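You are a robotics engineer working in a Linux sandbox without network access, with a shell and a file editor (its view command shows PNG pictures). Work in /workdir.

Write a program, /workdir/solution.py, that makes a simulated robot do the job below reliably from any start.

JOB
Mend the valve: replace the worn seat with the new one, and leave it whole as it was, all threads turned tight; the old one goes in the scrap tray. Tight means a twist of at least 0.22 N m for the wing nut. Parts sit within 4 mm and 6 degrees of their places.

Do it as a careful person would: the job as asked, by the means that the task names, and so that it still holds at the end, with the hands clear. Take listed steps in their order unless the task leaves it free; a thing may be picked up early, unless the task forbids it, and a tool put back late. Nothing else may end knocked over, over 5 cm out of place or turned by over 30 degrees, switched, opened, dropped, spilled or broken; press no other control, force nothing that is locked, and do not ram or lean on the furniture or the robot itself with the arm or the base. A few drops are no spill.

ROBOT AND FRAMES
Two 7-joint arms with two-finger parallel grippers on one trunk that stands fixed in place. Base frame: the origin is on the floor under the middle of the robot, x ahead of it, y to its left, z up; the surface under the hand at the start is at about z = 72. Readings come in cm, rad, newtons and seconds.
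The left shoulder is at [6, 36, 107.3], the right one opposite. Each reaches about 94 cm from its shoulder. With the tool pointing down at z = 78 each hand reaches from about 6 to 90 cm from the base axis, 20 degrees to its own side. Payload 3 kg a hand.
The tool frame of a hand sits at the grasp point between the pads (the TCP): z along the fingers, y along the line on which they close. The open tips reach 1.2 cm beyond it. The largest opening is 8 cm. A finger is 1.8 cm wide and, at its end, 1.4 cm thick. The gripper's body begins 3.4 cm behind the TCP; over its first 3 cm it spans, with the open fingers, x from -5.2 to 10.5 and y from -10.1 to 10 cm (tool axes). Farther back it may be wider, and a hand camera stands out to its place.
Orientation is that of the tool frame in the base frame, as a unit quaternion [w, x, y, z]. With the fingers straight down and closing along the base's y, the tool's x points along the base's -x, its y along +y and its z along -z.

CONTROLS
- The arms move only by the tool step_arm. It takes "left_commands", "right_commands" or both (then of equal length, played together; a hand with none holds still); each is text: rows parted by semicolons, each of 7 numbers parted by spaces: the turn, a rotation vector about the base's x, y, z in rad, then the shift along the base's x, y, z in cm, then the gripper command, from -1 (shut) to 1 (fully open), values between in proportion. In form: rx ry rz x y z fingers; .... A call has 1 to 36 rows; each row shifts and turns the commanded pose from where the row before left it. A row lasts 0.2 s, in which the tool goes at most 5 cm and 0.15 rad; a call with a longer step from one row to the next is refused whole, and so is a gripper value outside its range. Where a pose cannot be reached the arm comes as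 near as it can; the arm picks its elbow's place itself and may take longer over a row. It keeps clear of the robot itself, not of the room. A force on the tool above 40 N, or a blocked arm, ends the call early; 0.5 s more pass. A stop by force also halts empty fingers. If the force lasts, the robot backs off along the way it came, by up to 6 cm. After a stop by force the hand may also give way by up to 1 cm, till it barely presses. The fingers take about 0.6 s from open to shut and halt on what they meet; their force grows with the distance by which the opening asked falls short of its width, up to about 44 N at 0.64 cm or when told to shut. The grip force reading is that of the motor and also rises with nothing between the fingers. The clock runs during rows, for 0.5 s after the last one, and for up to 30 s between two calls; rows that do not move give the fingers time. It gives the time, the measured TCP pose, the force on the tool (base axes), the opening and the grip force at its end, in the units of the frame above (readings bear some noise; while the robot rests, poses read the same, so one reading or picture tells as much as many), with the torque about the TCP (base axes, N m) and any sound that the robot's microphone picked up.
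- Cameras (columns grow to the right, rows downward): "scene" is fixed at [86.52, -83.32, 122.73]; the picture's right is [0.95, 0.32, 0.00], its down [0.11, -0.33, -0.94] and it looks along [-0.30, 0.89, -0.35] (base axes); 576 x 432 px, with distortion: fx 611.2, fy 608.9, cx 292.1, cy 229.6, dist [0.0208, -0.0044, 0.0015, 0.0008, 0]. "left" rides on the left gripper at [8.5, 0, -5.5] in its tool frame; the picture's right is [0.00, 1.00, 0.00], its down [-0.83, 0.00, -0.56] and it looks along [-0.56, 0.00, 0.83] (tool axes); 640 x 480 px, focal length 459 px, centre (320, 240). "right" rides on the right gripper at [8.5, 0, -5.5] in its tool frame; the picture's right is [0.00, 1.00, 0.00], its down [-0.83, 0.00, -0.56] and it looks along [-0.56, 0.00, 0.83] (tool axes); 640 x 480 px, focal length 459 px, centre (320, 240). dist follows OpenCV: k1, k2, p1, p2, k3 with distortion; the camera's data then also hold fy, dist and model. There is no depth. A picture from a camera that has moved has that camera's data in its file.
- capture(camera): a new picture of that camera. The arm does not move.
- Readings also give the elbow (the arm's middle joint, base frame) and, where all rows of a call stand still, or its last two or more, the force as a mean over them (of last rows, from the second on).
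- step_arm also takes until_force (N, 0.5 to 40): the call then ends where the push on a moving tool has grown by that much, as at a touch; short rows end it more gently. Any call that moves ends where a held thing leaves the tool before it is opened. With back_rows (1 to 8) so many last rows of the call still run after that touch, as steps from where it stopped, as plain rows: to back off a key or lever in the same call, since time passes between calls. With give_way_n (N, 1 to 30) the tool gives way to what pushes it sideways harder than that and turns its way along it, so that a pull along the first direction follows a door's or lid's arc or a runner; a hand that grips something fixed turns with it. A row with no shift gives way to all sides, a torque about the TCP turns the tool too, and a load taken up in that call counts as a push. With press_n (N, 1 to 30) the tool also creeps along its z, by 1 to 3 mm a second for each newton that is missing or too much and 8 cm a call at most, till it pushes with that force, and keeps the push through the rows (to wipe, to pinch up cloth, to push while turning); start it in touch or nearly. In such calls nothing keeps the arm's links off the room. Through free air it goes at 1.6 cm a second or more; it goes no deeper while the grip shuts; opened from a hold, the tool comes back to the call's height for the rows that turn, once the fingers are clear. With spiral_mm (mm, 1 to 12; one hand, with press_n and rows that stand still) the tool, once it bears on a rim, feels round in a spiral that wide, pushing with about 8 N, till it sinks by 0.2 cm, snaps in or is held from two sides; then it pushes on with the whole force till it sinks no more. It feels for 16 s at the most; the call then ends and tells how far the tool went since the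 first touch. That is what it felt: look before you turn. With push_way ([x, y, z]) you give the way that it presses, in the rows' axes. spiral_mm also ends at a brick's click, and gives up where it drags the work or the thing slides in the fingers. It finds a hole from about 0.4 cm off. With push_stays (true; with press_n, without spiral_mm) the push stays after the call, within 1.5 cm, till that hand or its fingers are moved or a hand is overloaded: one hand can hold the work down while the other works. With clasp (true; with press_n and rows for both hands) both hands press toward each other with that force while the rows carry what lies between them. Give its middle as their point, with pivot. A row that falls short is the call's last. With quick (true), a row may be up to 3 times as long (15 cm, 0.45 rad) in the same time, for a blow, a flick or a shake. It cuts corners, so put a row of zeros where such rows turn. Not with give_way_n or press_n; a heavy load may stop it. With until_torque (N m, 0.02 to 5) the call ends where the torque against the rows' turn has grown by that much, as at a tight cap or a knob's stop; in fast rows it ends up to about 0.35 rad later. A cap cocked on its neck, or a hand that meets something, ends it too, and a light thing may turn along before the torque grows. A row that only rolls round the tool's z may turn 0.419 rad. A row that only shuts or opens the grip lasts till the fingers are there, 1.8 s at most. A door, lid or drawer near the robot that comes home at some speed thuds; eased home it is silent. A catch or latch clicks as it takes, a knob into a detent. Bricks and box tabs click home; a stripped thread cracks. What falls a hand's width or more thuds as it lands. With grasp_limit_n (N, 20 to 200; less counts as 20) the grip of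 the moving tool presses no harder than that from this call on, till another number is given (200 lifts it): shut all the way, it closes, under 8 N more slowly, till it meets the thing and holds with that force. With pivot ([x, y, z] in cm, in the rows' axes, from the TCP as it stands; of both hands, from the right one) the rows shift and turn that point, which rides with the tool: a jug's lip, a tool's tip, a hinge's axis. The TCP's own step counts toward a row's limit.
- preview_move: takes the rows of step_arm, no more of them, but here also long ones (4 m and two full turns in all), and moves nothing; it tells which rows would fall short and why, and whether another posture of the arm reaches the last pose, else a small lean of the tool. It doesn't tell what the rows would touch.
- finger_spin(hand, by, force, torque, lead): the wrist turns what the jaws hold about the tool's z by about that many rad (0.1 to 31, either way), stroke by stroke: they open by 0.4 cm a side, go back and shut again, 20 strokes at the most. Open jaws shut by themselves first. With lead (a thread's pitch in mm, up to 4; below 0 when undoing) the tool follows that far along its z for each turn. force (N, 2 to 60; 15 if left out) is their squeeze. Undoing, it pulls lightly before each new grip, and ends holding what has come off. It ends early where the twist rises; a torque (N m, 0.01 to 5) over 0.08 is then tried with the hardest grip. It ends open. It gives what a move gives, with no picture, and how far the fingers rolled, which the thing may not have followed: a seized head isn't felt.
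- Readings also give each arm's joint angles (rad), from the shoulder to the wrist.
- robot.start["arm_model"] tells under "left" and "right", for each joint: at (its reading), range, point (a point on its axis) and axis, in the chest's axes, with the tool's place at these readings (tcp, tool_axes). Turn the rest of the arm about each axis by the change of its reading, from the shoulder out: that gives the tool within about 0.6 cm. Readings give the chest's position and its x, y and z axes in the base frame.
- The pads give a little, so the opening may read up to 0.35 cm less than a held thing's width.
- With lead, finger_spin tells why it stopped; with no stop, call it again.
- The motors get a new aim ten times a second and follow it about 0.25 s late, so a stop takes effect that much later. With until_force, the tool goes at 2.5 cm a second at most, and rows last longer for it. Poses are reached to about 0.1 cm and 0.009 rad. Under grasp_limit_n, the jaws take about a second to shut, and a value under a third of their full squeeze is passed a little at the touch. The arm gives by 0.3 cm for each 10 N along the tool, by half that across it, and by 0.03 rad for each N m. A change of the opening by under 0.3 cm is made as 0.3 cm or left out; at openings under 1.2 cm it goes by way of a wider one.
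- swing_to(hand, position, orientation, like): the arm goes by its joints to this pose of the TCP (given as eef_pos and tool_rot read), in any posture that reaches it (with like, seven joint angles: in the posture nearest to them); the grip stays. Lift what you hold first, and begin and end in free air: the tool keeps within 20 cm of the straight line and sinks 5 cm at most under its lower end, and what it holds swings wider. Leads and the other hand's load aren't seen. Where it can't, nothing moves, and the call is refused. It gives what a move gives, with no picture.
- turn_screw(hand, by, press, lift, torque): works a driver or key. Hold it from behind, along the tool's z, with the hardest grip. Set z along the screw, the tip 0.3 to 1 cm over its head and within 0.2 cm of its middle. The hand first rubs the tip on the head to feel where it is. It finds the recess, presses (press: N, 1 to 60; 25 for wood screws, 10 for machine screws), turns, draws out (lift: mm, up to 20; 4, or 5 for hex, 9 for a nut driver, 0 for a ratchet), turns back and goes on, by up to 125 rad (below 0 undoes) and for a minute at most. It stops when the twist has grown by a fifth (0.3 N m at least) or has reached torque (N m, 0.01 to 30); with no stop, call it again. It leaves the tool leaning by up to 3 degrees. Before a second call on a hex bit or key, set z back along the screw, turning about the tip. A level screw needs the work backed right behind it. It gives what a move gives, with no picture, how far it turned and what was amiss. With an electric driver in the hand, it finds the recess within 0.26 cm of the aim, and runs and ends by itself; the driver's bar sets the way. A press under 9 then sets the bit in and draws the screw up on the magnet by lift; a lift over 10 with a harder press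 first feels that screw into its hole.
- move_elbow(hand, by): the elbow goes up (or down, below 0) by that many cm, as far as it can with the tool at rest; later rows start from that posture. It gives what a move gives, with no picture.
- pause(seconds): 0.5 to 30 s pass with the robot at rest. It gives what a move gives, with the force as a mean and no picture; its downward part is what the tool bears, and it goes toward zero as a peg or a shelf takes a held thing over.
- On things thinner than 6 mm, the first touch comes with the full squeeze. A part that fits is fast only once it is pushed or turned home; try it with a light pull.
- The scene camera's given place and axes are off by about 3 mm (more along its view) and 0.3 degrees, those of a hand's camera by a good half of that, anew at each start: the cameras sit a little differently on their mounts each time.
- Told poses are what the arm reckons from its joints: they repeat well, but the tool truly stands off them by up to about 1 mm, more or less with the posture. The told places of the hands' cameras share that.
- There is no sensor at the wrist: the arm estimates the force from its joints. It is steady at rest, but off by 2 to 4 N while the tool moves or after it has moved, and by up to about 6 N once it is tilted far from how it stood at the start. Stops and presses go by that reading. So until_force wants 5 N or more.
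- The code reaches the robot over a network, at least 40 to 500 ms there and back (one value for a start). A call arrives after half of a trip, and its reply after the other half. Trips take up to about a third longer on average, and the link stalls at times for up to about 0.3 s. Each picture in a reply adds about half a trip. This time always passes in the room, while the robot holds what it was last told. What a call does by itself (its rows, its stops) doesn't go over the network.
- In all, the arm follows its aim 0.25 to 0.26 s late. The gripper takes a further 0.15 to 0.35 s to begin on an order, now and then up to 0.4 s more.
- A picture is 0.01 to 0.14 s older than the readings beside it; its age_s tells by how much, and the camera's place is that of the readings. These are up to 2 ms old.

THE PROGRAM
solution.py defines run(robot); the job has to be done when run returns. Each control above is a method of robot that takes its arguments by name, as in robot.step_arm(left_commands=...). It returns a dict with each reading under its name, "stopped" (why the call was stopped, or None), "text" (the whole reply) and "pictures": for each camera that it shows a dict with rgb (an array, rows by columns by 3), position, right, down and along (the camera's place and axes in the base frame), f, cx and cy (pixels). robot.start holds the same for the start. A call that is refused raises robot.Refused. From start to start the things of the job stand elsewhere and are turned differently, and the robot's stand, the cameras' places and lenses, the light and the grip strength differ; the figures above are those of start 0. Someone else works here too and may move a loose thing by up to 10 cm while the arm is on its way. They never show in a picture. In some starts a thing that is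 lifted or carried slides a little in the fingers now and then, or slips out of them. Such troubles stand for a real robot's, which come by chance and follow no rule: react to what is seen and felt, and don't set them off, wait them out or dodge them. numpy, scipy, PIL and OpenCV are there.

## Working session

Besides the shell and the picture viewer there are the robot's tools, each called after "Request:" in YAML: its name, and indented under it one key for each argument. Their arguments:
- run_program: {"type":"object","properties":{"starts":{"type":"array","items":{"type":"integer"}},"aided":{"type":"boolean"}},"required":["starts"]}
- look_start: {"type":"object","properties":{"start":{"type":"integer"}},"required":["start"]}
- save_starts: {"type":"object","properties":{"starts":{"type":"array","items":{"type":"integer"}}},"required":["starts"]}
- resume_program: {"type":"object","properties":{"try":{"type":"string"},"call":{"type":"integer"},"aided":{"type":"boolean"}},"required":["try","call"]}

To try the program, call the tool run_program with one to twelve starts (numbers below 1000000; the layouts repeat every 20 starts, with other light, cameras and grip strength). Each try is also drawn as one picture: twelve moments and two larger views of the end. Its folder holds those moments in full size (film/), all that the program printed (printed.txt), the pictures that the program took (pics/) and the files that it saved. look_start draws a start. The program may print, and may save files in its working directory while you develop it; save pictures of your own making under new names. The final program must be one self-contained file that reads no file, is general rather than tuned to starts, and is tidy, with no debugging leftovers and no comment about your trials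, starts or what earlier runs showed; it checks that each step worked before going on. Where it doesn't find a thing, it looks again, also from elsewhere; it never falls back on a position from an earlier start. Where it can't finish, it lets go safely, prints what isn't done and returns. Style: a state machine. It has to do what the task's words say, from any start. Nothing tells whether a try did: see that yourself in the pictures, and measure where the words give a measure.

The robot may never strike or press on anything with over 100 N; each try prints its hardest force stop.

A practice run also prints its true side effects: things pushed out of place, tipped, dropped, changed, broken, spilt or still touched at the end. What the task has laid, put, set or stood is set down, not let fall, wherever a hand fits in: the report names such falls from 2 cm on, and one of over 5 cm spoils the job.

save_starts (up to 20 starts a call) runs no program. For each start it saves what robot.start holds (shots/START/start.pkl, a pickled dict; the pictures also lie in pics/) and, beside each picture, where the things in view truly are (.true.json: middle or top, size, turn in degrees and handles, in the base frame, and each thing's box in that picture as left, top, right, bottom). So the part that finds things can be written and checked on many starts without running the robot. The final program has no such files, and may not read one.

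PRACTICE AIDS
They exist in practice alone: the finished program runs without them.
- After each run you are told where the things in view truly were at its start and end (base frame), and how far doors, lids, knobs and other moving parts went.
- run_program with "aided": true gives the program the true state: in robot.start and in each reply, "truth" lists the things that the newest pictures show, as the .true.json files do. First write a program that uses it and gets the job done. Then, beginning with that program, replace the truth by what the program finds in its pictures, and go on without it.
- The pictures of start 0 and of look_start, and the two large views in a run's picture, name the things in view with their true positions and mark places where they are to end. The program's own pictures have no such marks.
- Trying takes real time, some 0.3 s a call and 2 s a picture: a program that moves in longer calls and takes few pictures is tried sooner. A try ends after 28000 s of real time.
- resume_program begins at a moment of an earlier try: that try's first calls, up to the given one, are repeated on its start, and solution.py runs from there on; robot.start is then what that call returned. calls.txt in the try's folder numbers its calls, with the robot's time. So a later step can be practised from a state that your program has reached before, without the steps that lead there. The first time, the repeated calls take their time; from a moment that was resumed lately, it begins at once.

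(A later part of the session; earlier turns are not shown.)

View /workdir/tmp/a.png

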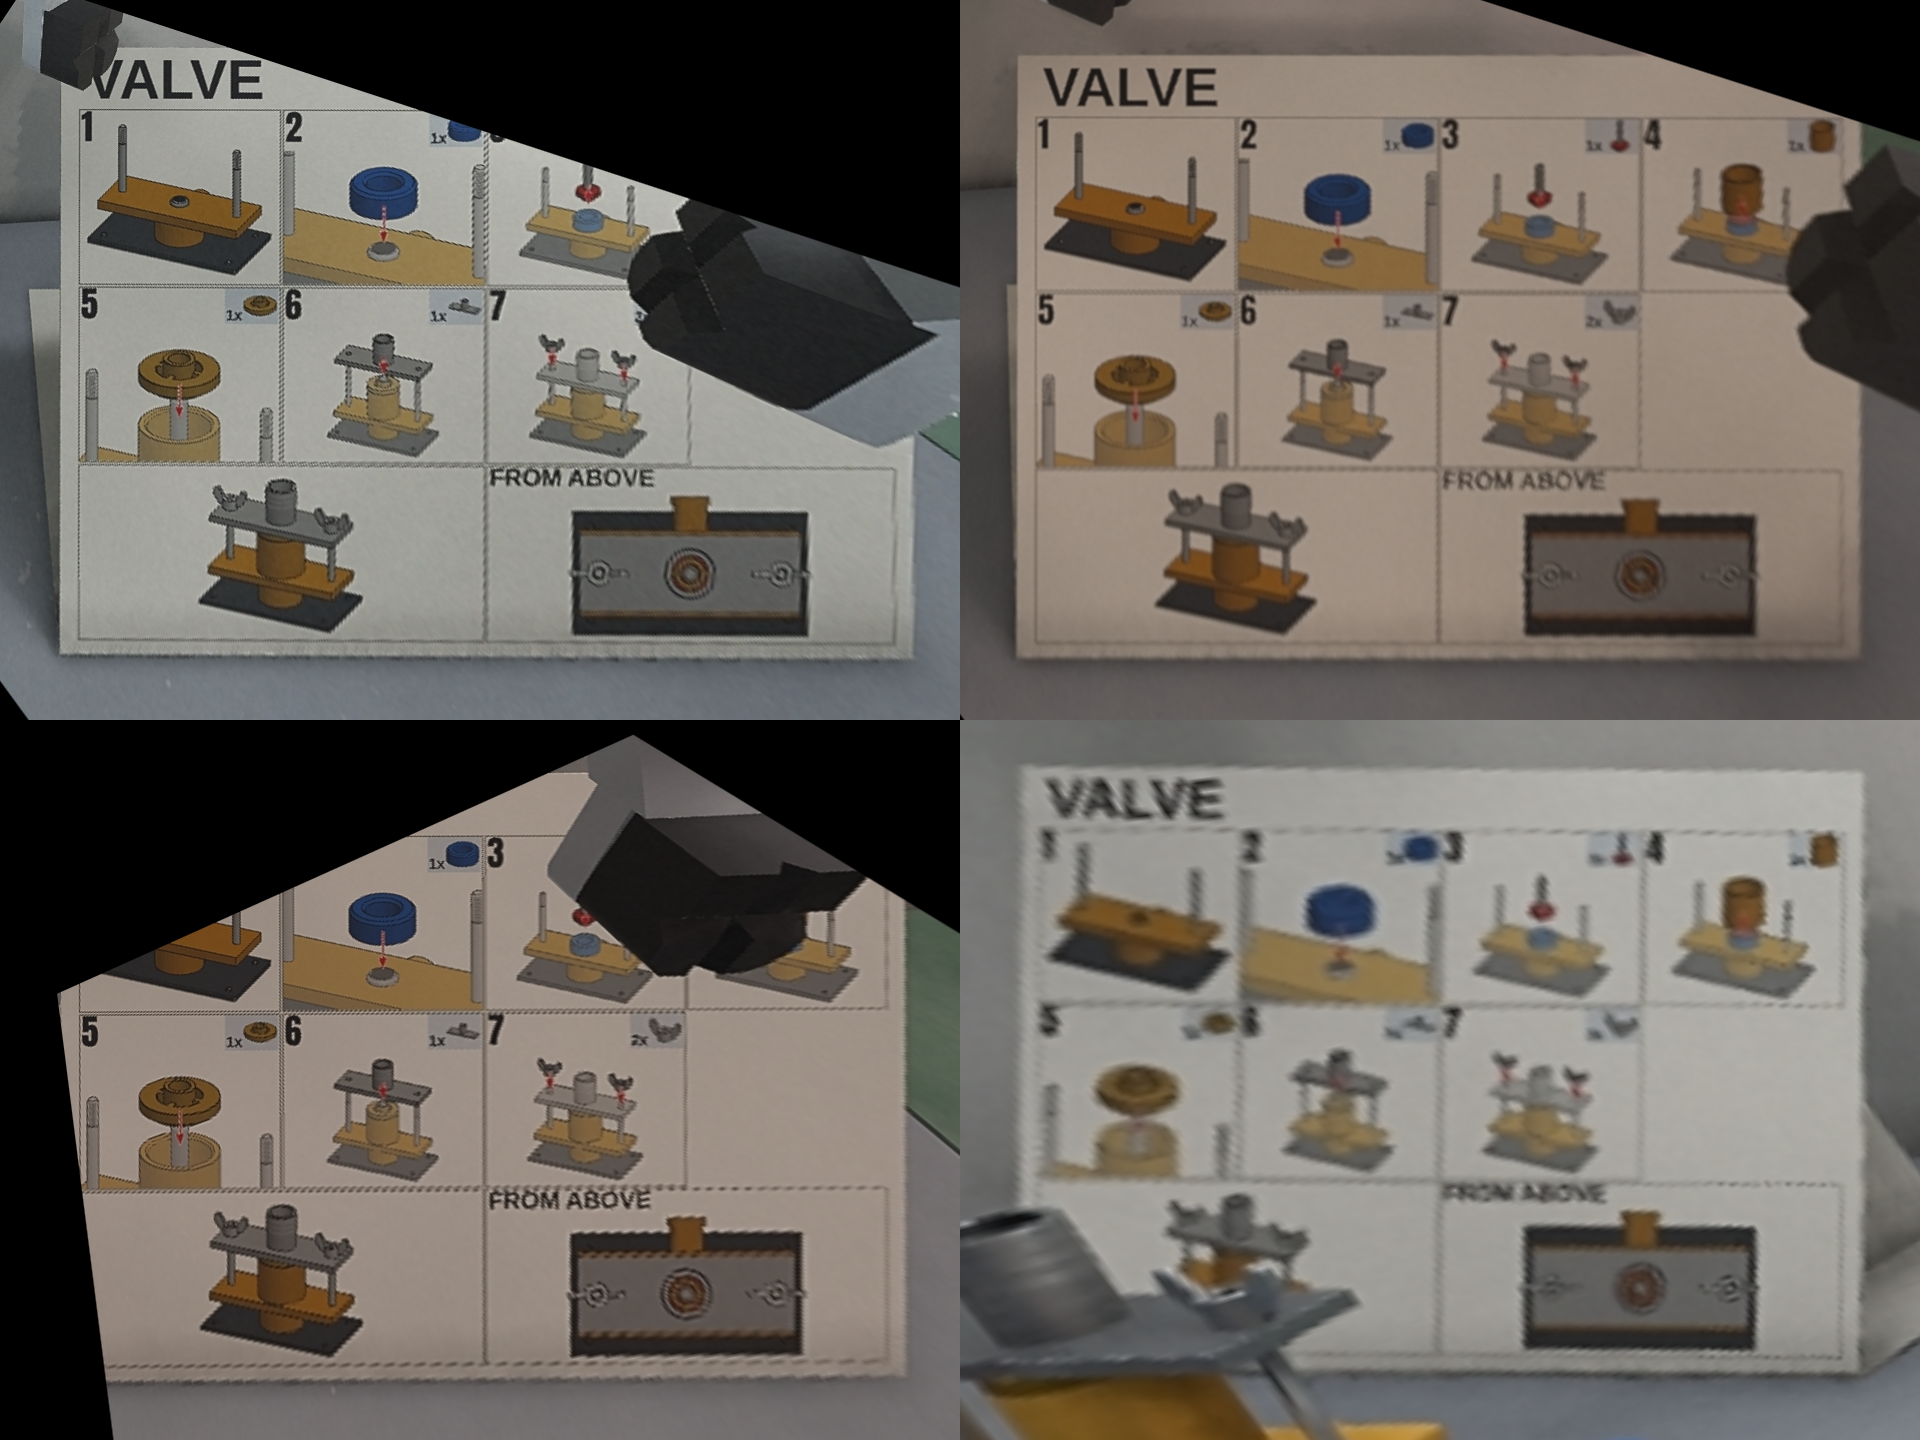

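View /workdir/tmp/b.png

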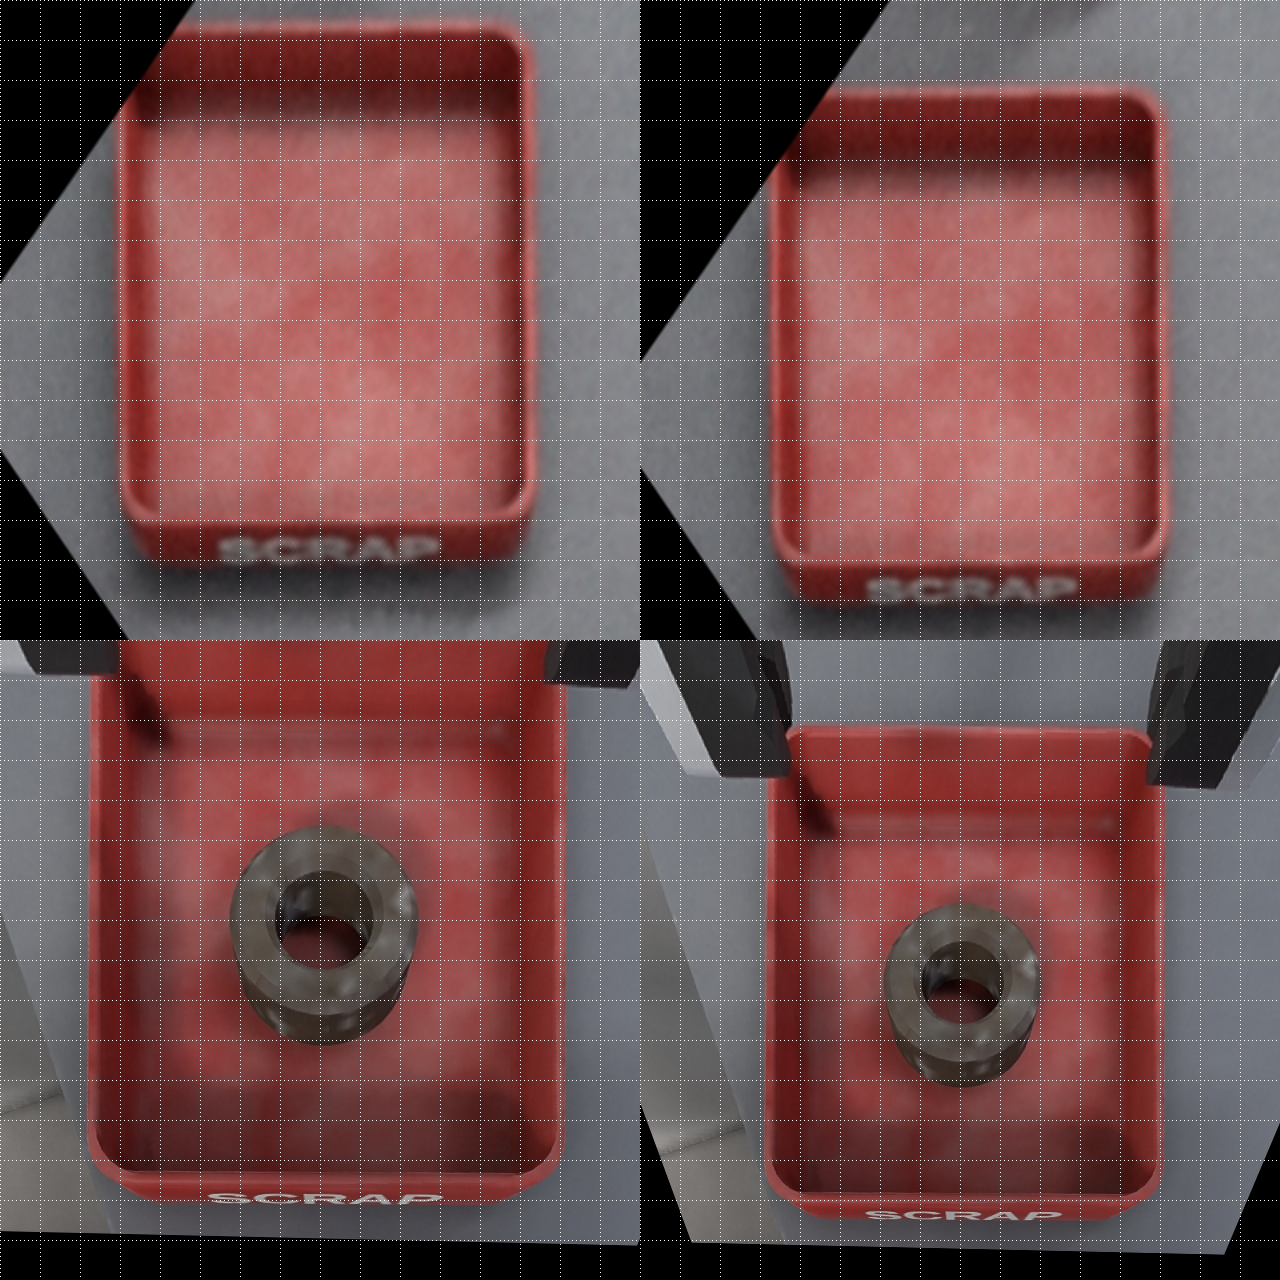

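```bash
cd /workdir && cut -c1-230 runs/010_start0/printed.txt | grep -v '^regrip' | awk 'NR<22 || NR>78' | head -70; grep -h -o 'STOP .*' runs/*/printed.txt | cut -c1-200 | sed 's/[0-9.]\+/#/g' | sort | uniq -c; grep -h "^      \['" runs/*/printed.txt | sed 's/[0-9.]\+/#/g' | cut -c1-250| sort | uniq -c | sort -rn | head -20; cat runs/007_start0/pics/314_right.json
```

```text
down 617.1 [71.73, -19.44, 85.04] [-0.001, 0.924, -0.381, -0.002] F [-0.5, -0.3, 2.1] M [-0.05, 0.04, 0.16] w 1.71 43.9 j7 -2.229 STOP stopped in row 10 (right hand): the force on the tool changed by as much as was asked; the comm
      ["stopped in row 10 (right hand): the force on the tool changed by as much as was asked; the commanded pose now lies on the row's line, as far along as the tool got"]
      T {'name': 'wing nut', 'centre': [43.8, -21.1, 73.2], 'size': [4.2, 1.8, 2.5], 'yaw': 22.0, 'tilt': 0, 'foot_top_z': [72.0, 74.5]}
      T {'name': 'wing nut', 'centre': [71.8, -19.4, 85.1], 'size': [4.2, 1.8, 2.5], 'yaw': 139.0, 'tilt': 0, 'foot_top_z': [83.8, 86.3]}
press 618.7 [71.74, -19.44, 85.04] [-0.001, 0.924, -0.381, -0.002] F [-4.5, -1.5, 4.9] M [-0.04, 0.05, 0.16] w 1.71 44.0 j7 -2.229 STOP None
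turn0 621.4 [71.78, -19.52, 85.01] [0.003, 0.383, 0.924, -0.003] F [0.4, -2.6, 5.5] M [0.05, 0.07, 0.26] w 1.71 44.3 j7 0.644 STOP None
pull 622.7 [71.78, -19.52, 85.02] [0.003, 0.383, 0.924, -0.003] F [3.6, -2.0, -2.4] M [0.08, 0.0, 0.27] w 1.71 44.0 j7 0.644 STOP None
      T {'name': 'wing nut', 'centre': [43.8, -21.1, 73.2], 'size': [4.2, 1.8, 2.5], 'yaw': 22.0, 'tilt': 0, 'foot_top_z': [72.0, 74.5]}
      T {'name': 'wing nut', 'centre': [71.8, -19.4, 85.0], 'size': [4.2, 1.8, 2.5], 'yaw': -42.0, 'tilt': 0, 'foot_top_z': [83.8, 86.3]}
back 624.3 [71.78, -19.52, 85.01] [0.003, 0.383, 0.924, -0.003] F [0.4, -2.5, 5.4] M [0.06, 0.05, 0.26] w 1.71 44.0 j7 0.644 STOP None
turn1 631.7 [71.76, -19.47, 84.8] [0.003, 0.381, 0.925, 0.0] F [0.1, -1.3, -0.9] M [0.16, -0.03, -0.01] w 1.71 44.2 j7 0.625 STOP None
pull 633.0 [71.76, -19.47, 84.8] [0.002, 0.38, 0.925, -0.001] F [3.4, -0.6, -8.9] M [0.17, -0.09, -0.01] w 1.71 44.2 j7 0.625 STOP None
      T {'name': 'wing nut', 'centre': [43.8, -21.1, 73.2], 'size': [4.2, 1.8, 2.5], 'yaw': 22.0, 'tilt': 0, 'foot_top_z': [72.0, 74.5]}
      T {'name': 'wing nut', 'centre': [71.8, -19.4, 85.0], 'size': [4.2, 1.8, 2.5], 'yaw': 139.0, 'tilt': 0, 'foot_top_z': [83.7, 86.2]}
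back 635.4 [71.76, -19.47, 84.8] [0.002, 0.38, 0.925, -0.001] F [0.9, -0.8, -3.3] M [0.16, -0.06, 0.0] w 1.71 43.9 j7 0.627 STOP None
turn2 643.1 [71.78, -19.48, 84.9] [0.003, 0.382, 0.924, -0.001] F [0.7, 0.5, 2.7] M [-0.06, 0.08, 0.16] w 1.71 44.2 j7 0.623 STOP None
turn3 650.4 [71.74, -19.46, 84.82] [0.003, 0.382, 0.924, -0.002] F [0.8, -0.8, 2.1] M [0.02, 0.17, 0.19] w 1.71 43.9 j7 0.613 STOP None
turn4 657.4 [71.78, -19.49, 84.71] [0.002, 0.383, 0.924, -0.003] F [-0.7, 0.2, -0.3] M [-0.16, -0.01, 0.05] w 1.71 43.8 j7 0.606 STOP None
turn5 664.6 [71.74, -19.46, 84.62] [0.001, 0.382, 0.924, -0.003] F [0.1, -2.0, 0.2] M [0.35, -0.08, 0.07] w 1.71 44.4 j7 0.597 STOP None
turn6 671.8 [71.77, -19.49, 84.56] [0.002, 0.383, 0.924, -0.002] F [-0.2, -0.6, 1.7] M [0.0, -0.1, 0.19] w 1.71 44.1 j7 0.592 STOP None
turn7 679.0 [71.75, -19.45, 84.45] [0.002, 0.381, 0.925, -0.002] F [0.3, -0.9, 0.3] M [0.1, 0.01, 0.04] w 1.71 44.2 j7 0.579 STOP None
  t13.7 784.8 [71.77, -19.49, 84.29] [0.002, -0.384, 0.923, 0.001] F [0.7, 1.4, 1.3] M [-0.14, 0.26, 0.1] w 1.61 44.2 j7 -0.909 STOP None
  t13.8 786.1 [71.77, -19.49, 84.29] [0.002, -0.291, 0.957, 0.001] F [1.3, -0.7, -0.7] M [0.2, -0.05, -0.02] w 1.61 44.1 j7 -0.723 STOP None
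  t13.9 787.4 [71.78, -19.49, 84.29] [0.003, -0.198, 0.98, 0.0] F [2.4, -1.1, -0.3] M [-0.05, 0.31, 0.1] w 1.61 44.0 j7 -0.552 STOP None
  t13.10 788.7 [71.78, -19.49, 84.29] [0.002, -0.098, 0.995, 0.0] F [1.3, -0.2, 1.1] M [0.09, 0.2, 0.06] w 1.61 43.7 j7 -0.361 STOP None
  t13.11 790.0 [71.78, -19.5, 84.28] [0.003, -0.001, 1.0, 0.0] F [1.4, -0.2, 1.1] M [-0.02, -0.03, 0.18] w 1.61 43.7 j7 -0.178 STOP None
  t13.12 791.3 [71.78, -19.5, 84.28] [0.003, 0.097, 0.995, 0.001] F [3.3, 0.7, 0.3] M [0.08, 0.17, 0.1] w 1.61 43.9 j7 -0.002 STOP None
  t13.13 792.6 [71.78, -19.5, 84.28] [0.004, 0.192, 0.981, 0.001] F [2.5, -0.6, -0.5] M [0.1, 0.12, 0.04] w 1.61 44.1 j7 0.183 STOP None
  t13.14 793.9 [71.77, -19.5, 84.28] [0.002, 0.292, 0.957, 0.002] F [-2.1, 0.0, 0.9] M [-0.02, -0.1, 0.11] w 1.61 43.7 j7 0.375 STOP None
  t13.15 795.2 [71.78, -19.5, 84.29] [0.001, 0.383, 0.924, -0.001] F [-0.8, -1.7, 0.6] M [0.25, 0.03, -0.03] w 1.61 43.9 j7 0.559 STOP None
  t14.0 801.1 [71.79, -19.53, 84.3] [-0.002, 0.883, -0.47, -0.003] F [2.4, -3.6, 1.0] M [0.05, -0.14, 0.05] w 1.58 44.1 j7 -2.171 STOP None
  t14.1 802.4 [71.78, -19.53, 84.3] [-0.001, 0.832, -0.555, -0.003] F [1.0, -4.1, 2.0] M [0.15, 0.13, -0.05] w 1.58 44.2 j7 -1.988 STOP None
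  t14.2 803.7 [71.77, -19.53, 84.3] [-0.002, 0.775, -0.632, -0.003] F [1.3, -3.6, 2.0] M [0.0, 0.25, 0.17] w 1.58 43.8 j7 -1.808 STOP None
  t14.3 805.0 [71.77, -19.52, 84.3] [-0.002, 0.71, -0.705, -0.003] F [-0.7, -1.0, 1.7] M [-0.23, 0.15, 0.12] w 1.61 43.9 j7 -1.641 STOP None
  t14.4 806.3 [71.77, -19.51, 84.3] [0.002, -0.637, 0.771, 0.003] F [1.7, -1.4, -0.3] M [0.14, -0.07, 0.27] w 1.61 43.9 j7 -1.459 STOP None
  t14.5 807.6 [71.78, -19.48, 84.3] [0.002, -0.561, 0.828, 0.003] F [2.2, -0.9, -0.9] M [0.14, 0.22, 0.41] w 1.64 43.8 j7 -1.281 STOP None
  t14.6 808.9 [71.78, -19.49, 84.3] [0.001, -0.477, 0.879, 0.0] F [-0.1, -0.3, 1.7] M [0.11, 0.2, 0.43] w 1.67 44.0 j7 -1.107 STOP None
  t14.7 810.2 [71.78, -19.49, 84.3] [0.001, -0.392, 0.92, 0.0] F [3.4, -1.1, 0.1] M [0.12, 0.49, 0.37] w 1.71 44.3 j7 -0.929 STOP None
  t14.8 811.5 [71.77, -19.5, 84.3] [0.002, -0.301, 0.954, 0.0] F [1.3, -1.0, 0.3] M [0.01, 0.22, 0.84] w 1.71 43.8 j7 -0.747 STOP None
  t14.9 812.9 [71.78, -19.5, 84.3] [0.0, -0.209, 0.978, 0.0] F [-1.3, -0.6, 0.4] M [0.02, -0.05, 0.81] w 1.71 44.1 j7 -0.567 STOP None
  t14.10 814.1 [71.78, -19.5, 84.3] [0.0, -0.114, 0.993, 0.001] F [0.1, -1.8, -0.7] M [0.06, 0.24, 1.08] w 1.71 44.2 j7 -0.398 STOP None
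  t14.11 815.5 [71.78, -19.5, 84.29] [-0.001, -0.019, 1.0, 0.001] F [-0.7, -2.6, 1.4] M [0.42, -0.17, 1.21] w 1.74 44.2 j7 -0.215 STOP None
  t14.12 816.8 [71.78, -19.5, 84.29] [-0.002, 0.076, 0.997, 0.0] F [0.9, 0.2, 0.0] M [-0.25, 0.27, 1.47] w 1.74 44.2 j7 -0.035 STOP None
  t14.13 818.1 [71.78, -19.5, 84.29] [-0.001, 0.169, 0.986, -0.002] F [0.1, -1.4, 0.6] M [0.08, 0.17, 1.76] w 1.77 43.9 j7 0.134 STOP None
  t14.14 819.4 [71.78, -19.51, 84.29] [-0.001, 0.264, 0.965, -0.001] F [3.4, -1.7, -0.4] M [0.22, 0.53, 1.9] w 1.8 43.6 j7 0.319 STOP None
  t14.15 820.7 [71.79, -19.51, 84.29] [-0.001, 0.353, 0.935, -0.001] F [0.5, -1.6, 0.1] M [0.14, 0.18, 1.91] w 1.95 43.6 j7 0.501 STOP None
      T {'name': 'wing nut', 'centre': [43.8, -21.1, 73.2], 'size': [4.2, 1.8, 2.5], 'yaw': 22.0, 'tilt': 0, 'foot_top_z': [72.0, 74.5]}
      T {'name': 'wing nut', 'centre': [71.8, -19.5, 84.2], 'size': [4.2, 1.8, 2.5], 'yaw': 0.0, 'tilt': 1, 'foot_top_z': [82.9, 85.5]}
    284 STOP None
     13 STOP stopped in row # (right hand): the force on the tool changed by as much as was asked; the commanded pose now lies on the row's line, as far along as the tool got
      2       ['fingers rolled: -#', 'strokes: #']
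{"position": [43.79, 3.4, 85.2], "right": [-0.4175, 0.9087, -0.0033], "down": [0.7475, 0.3456, 0.5673], "along": [0.5166, 0.2344, -0.8235], "f": 459.1, "cx": 320.0, "cy": 240.0, "age_s": 0.034}
```

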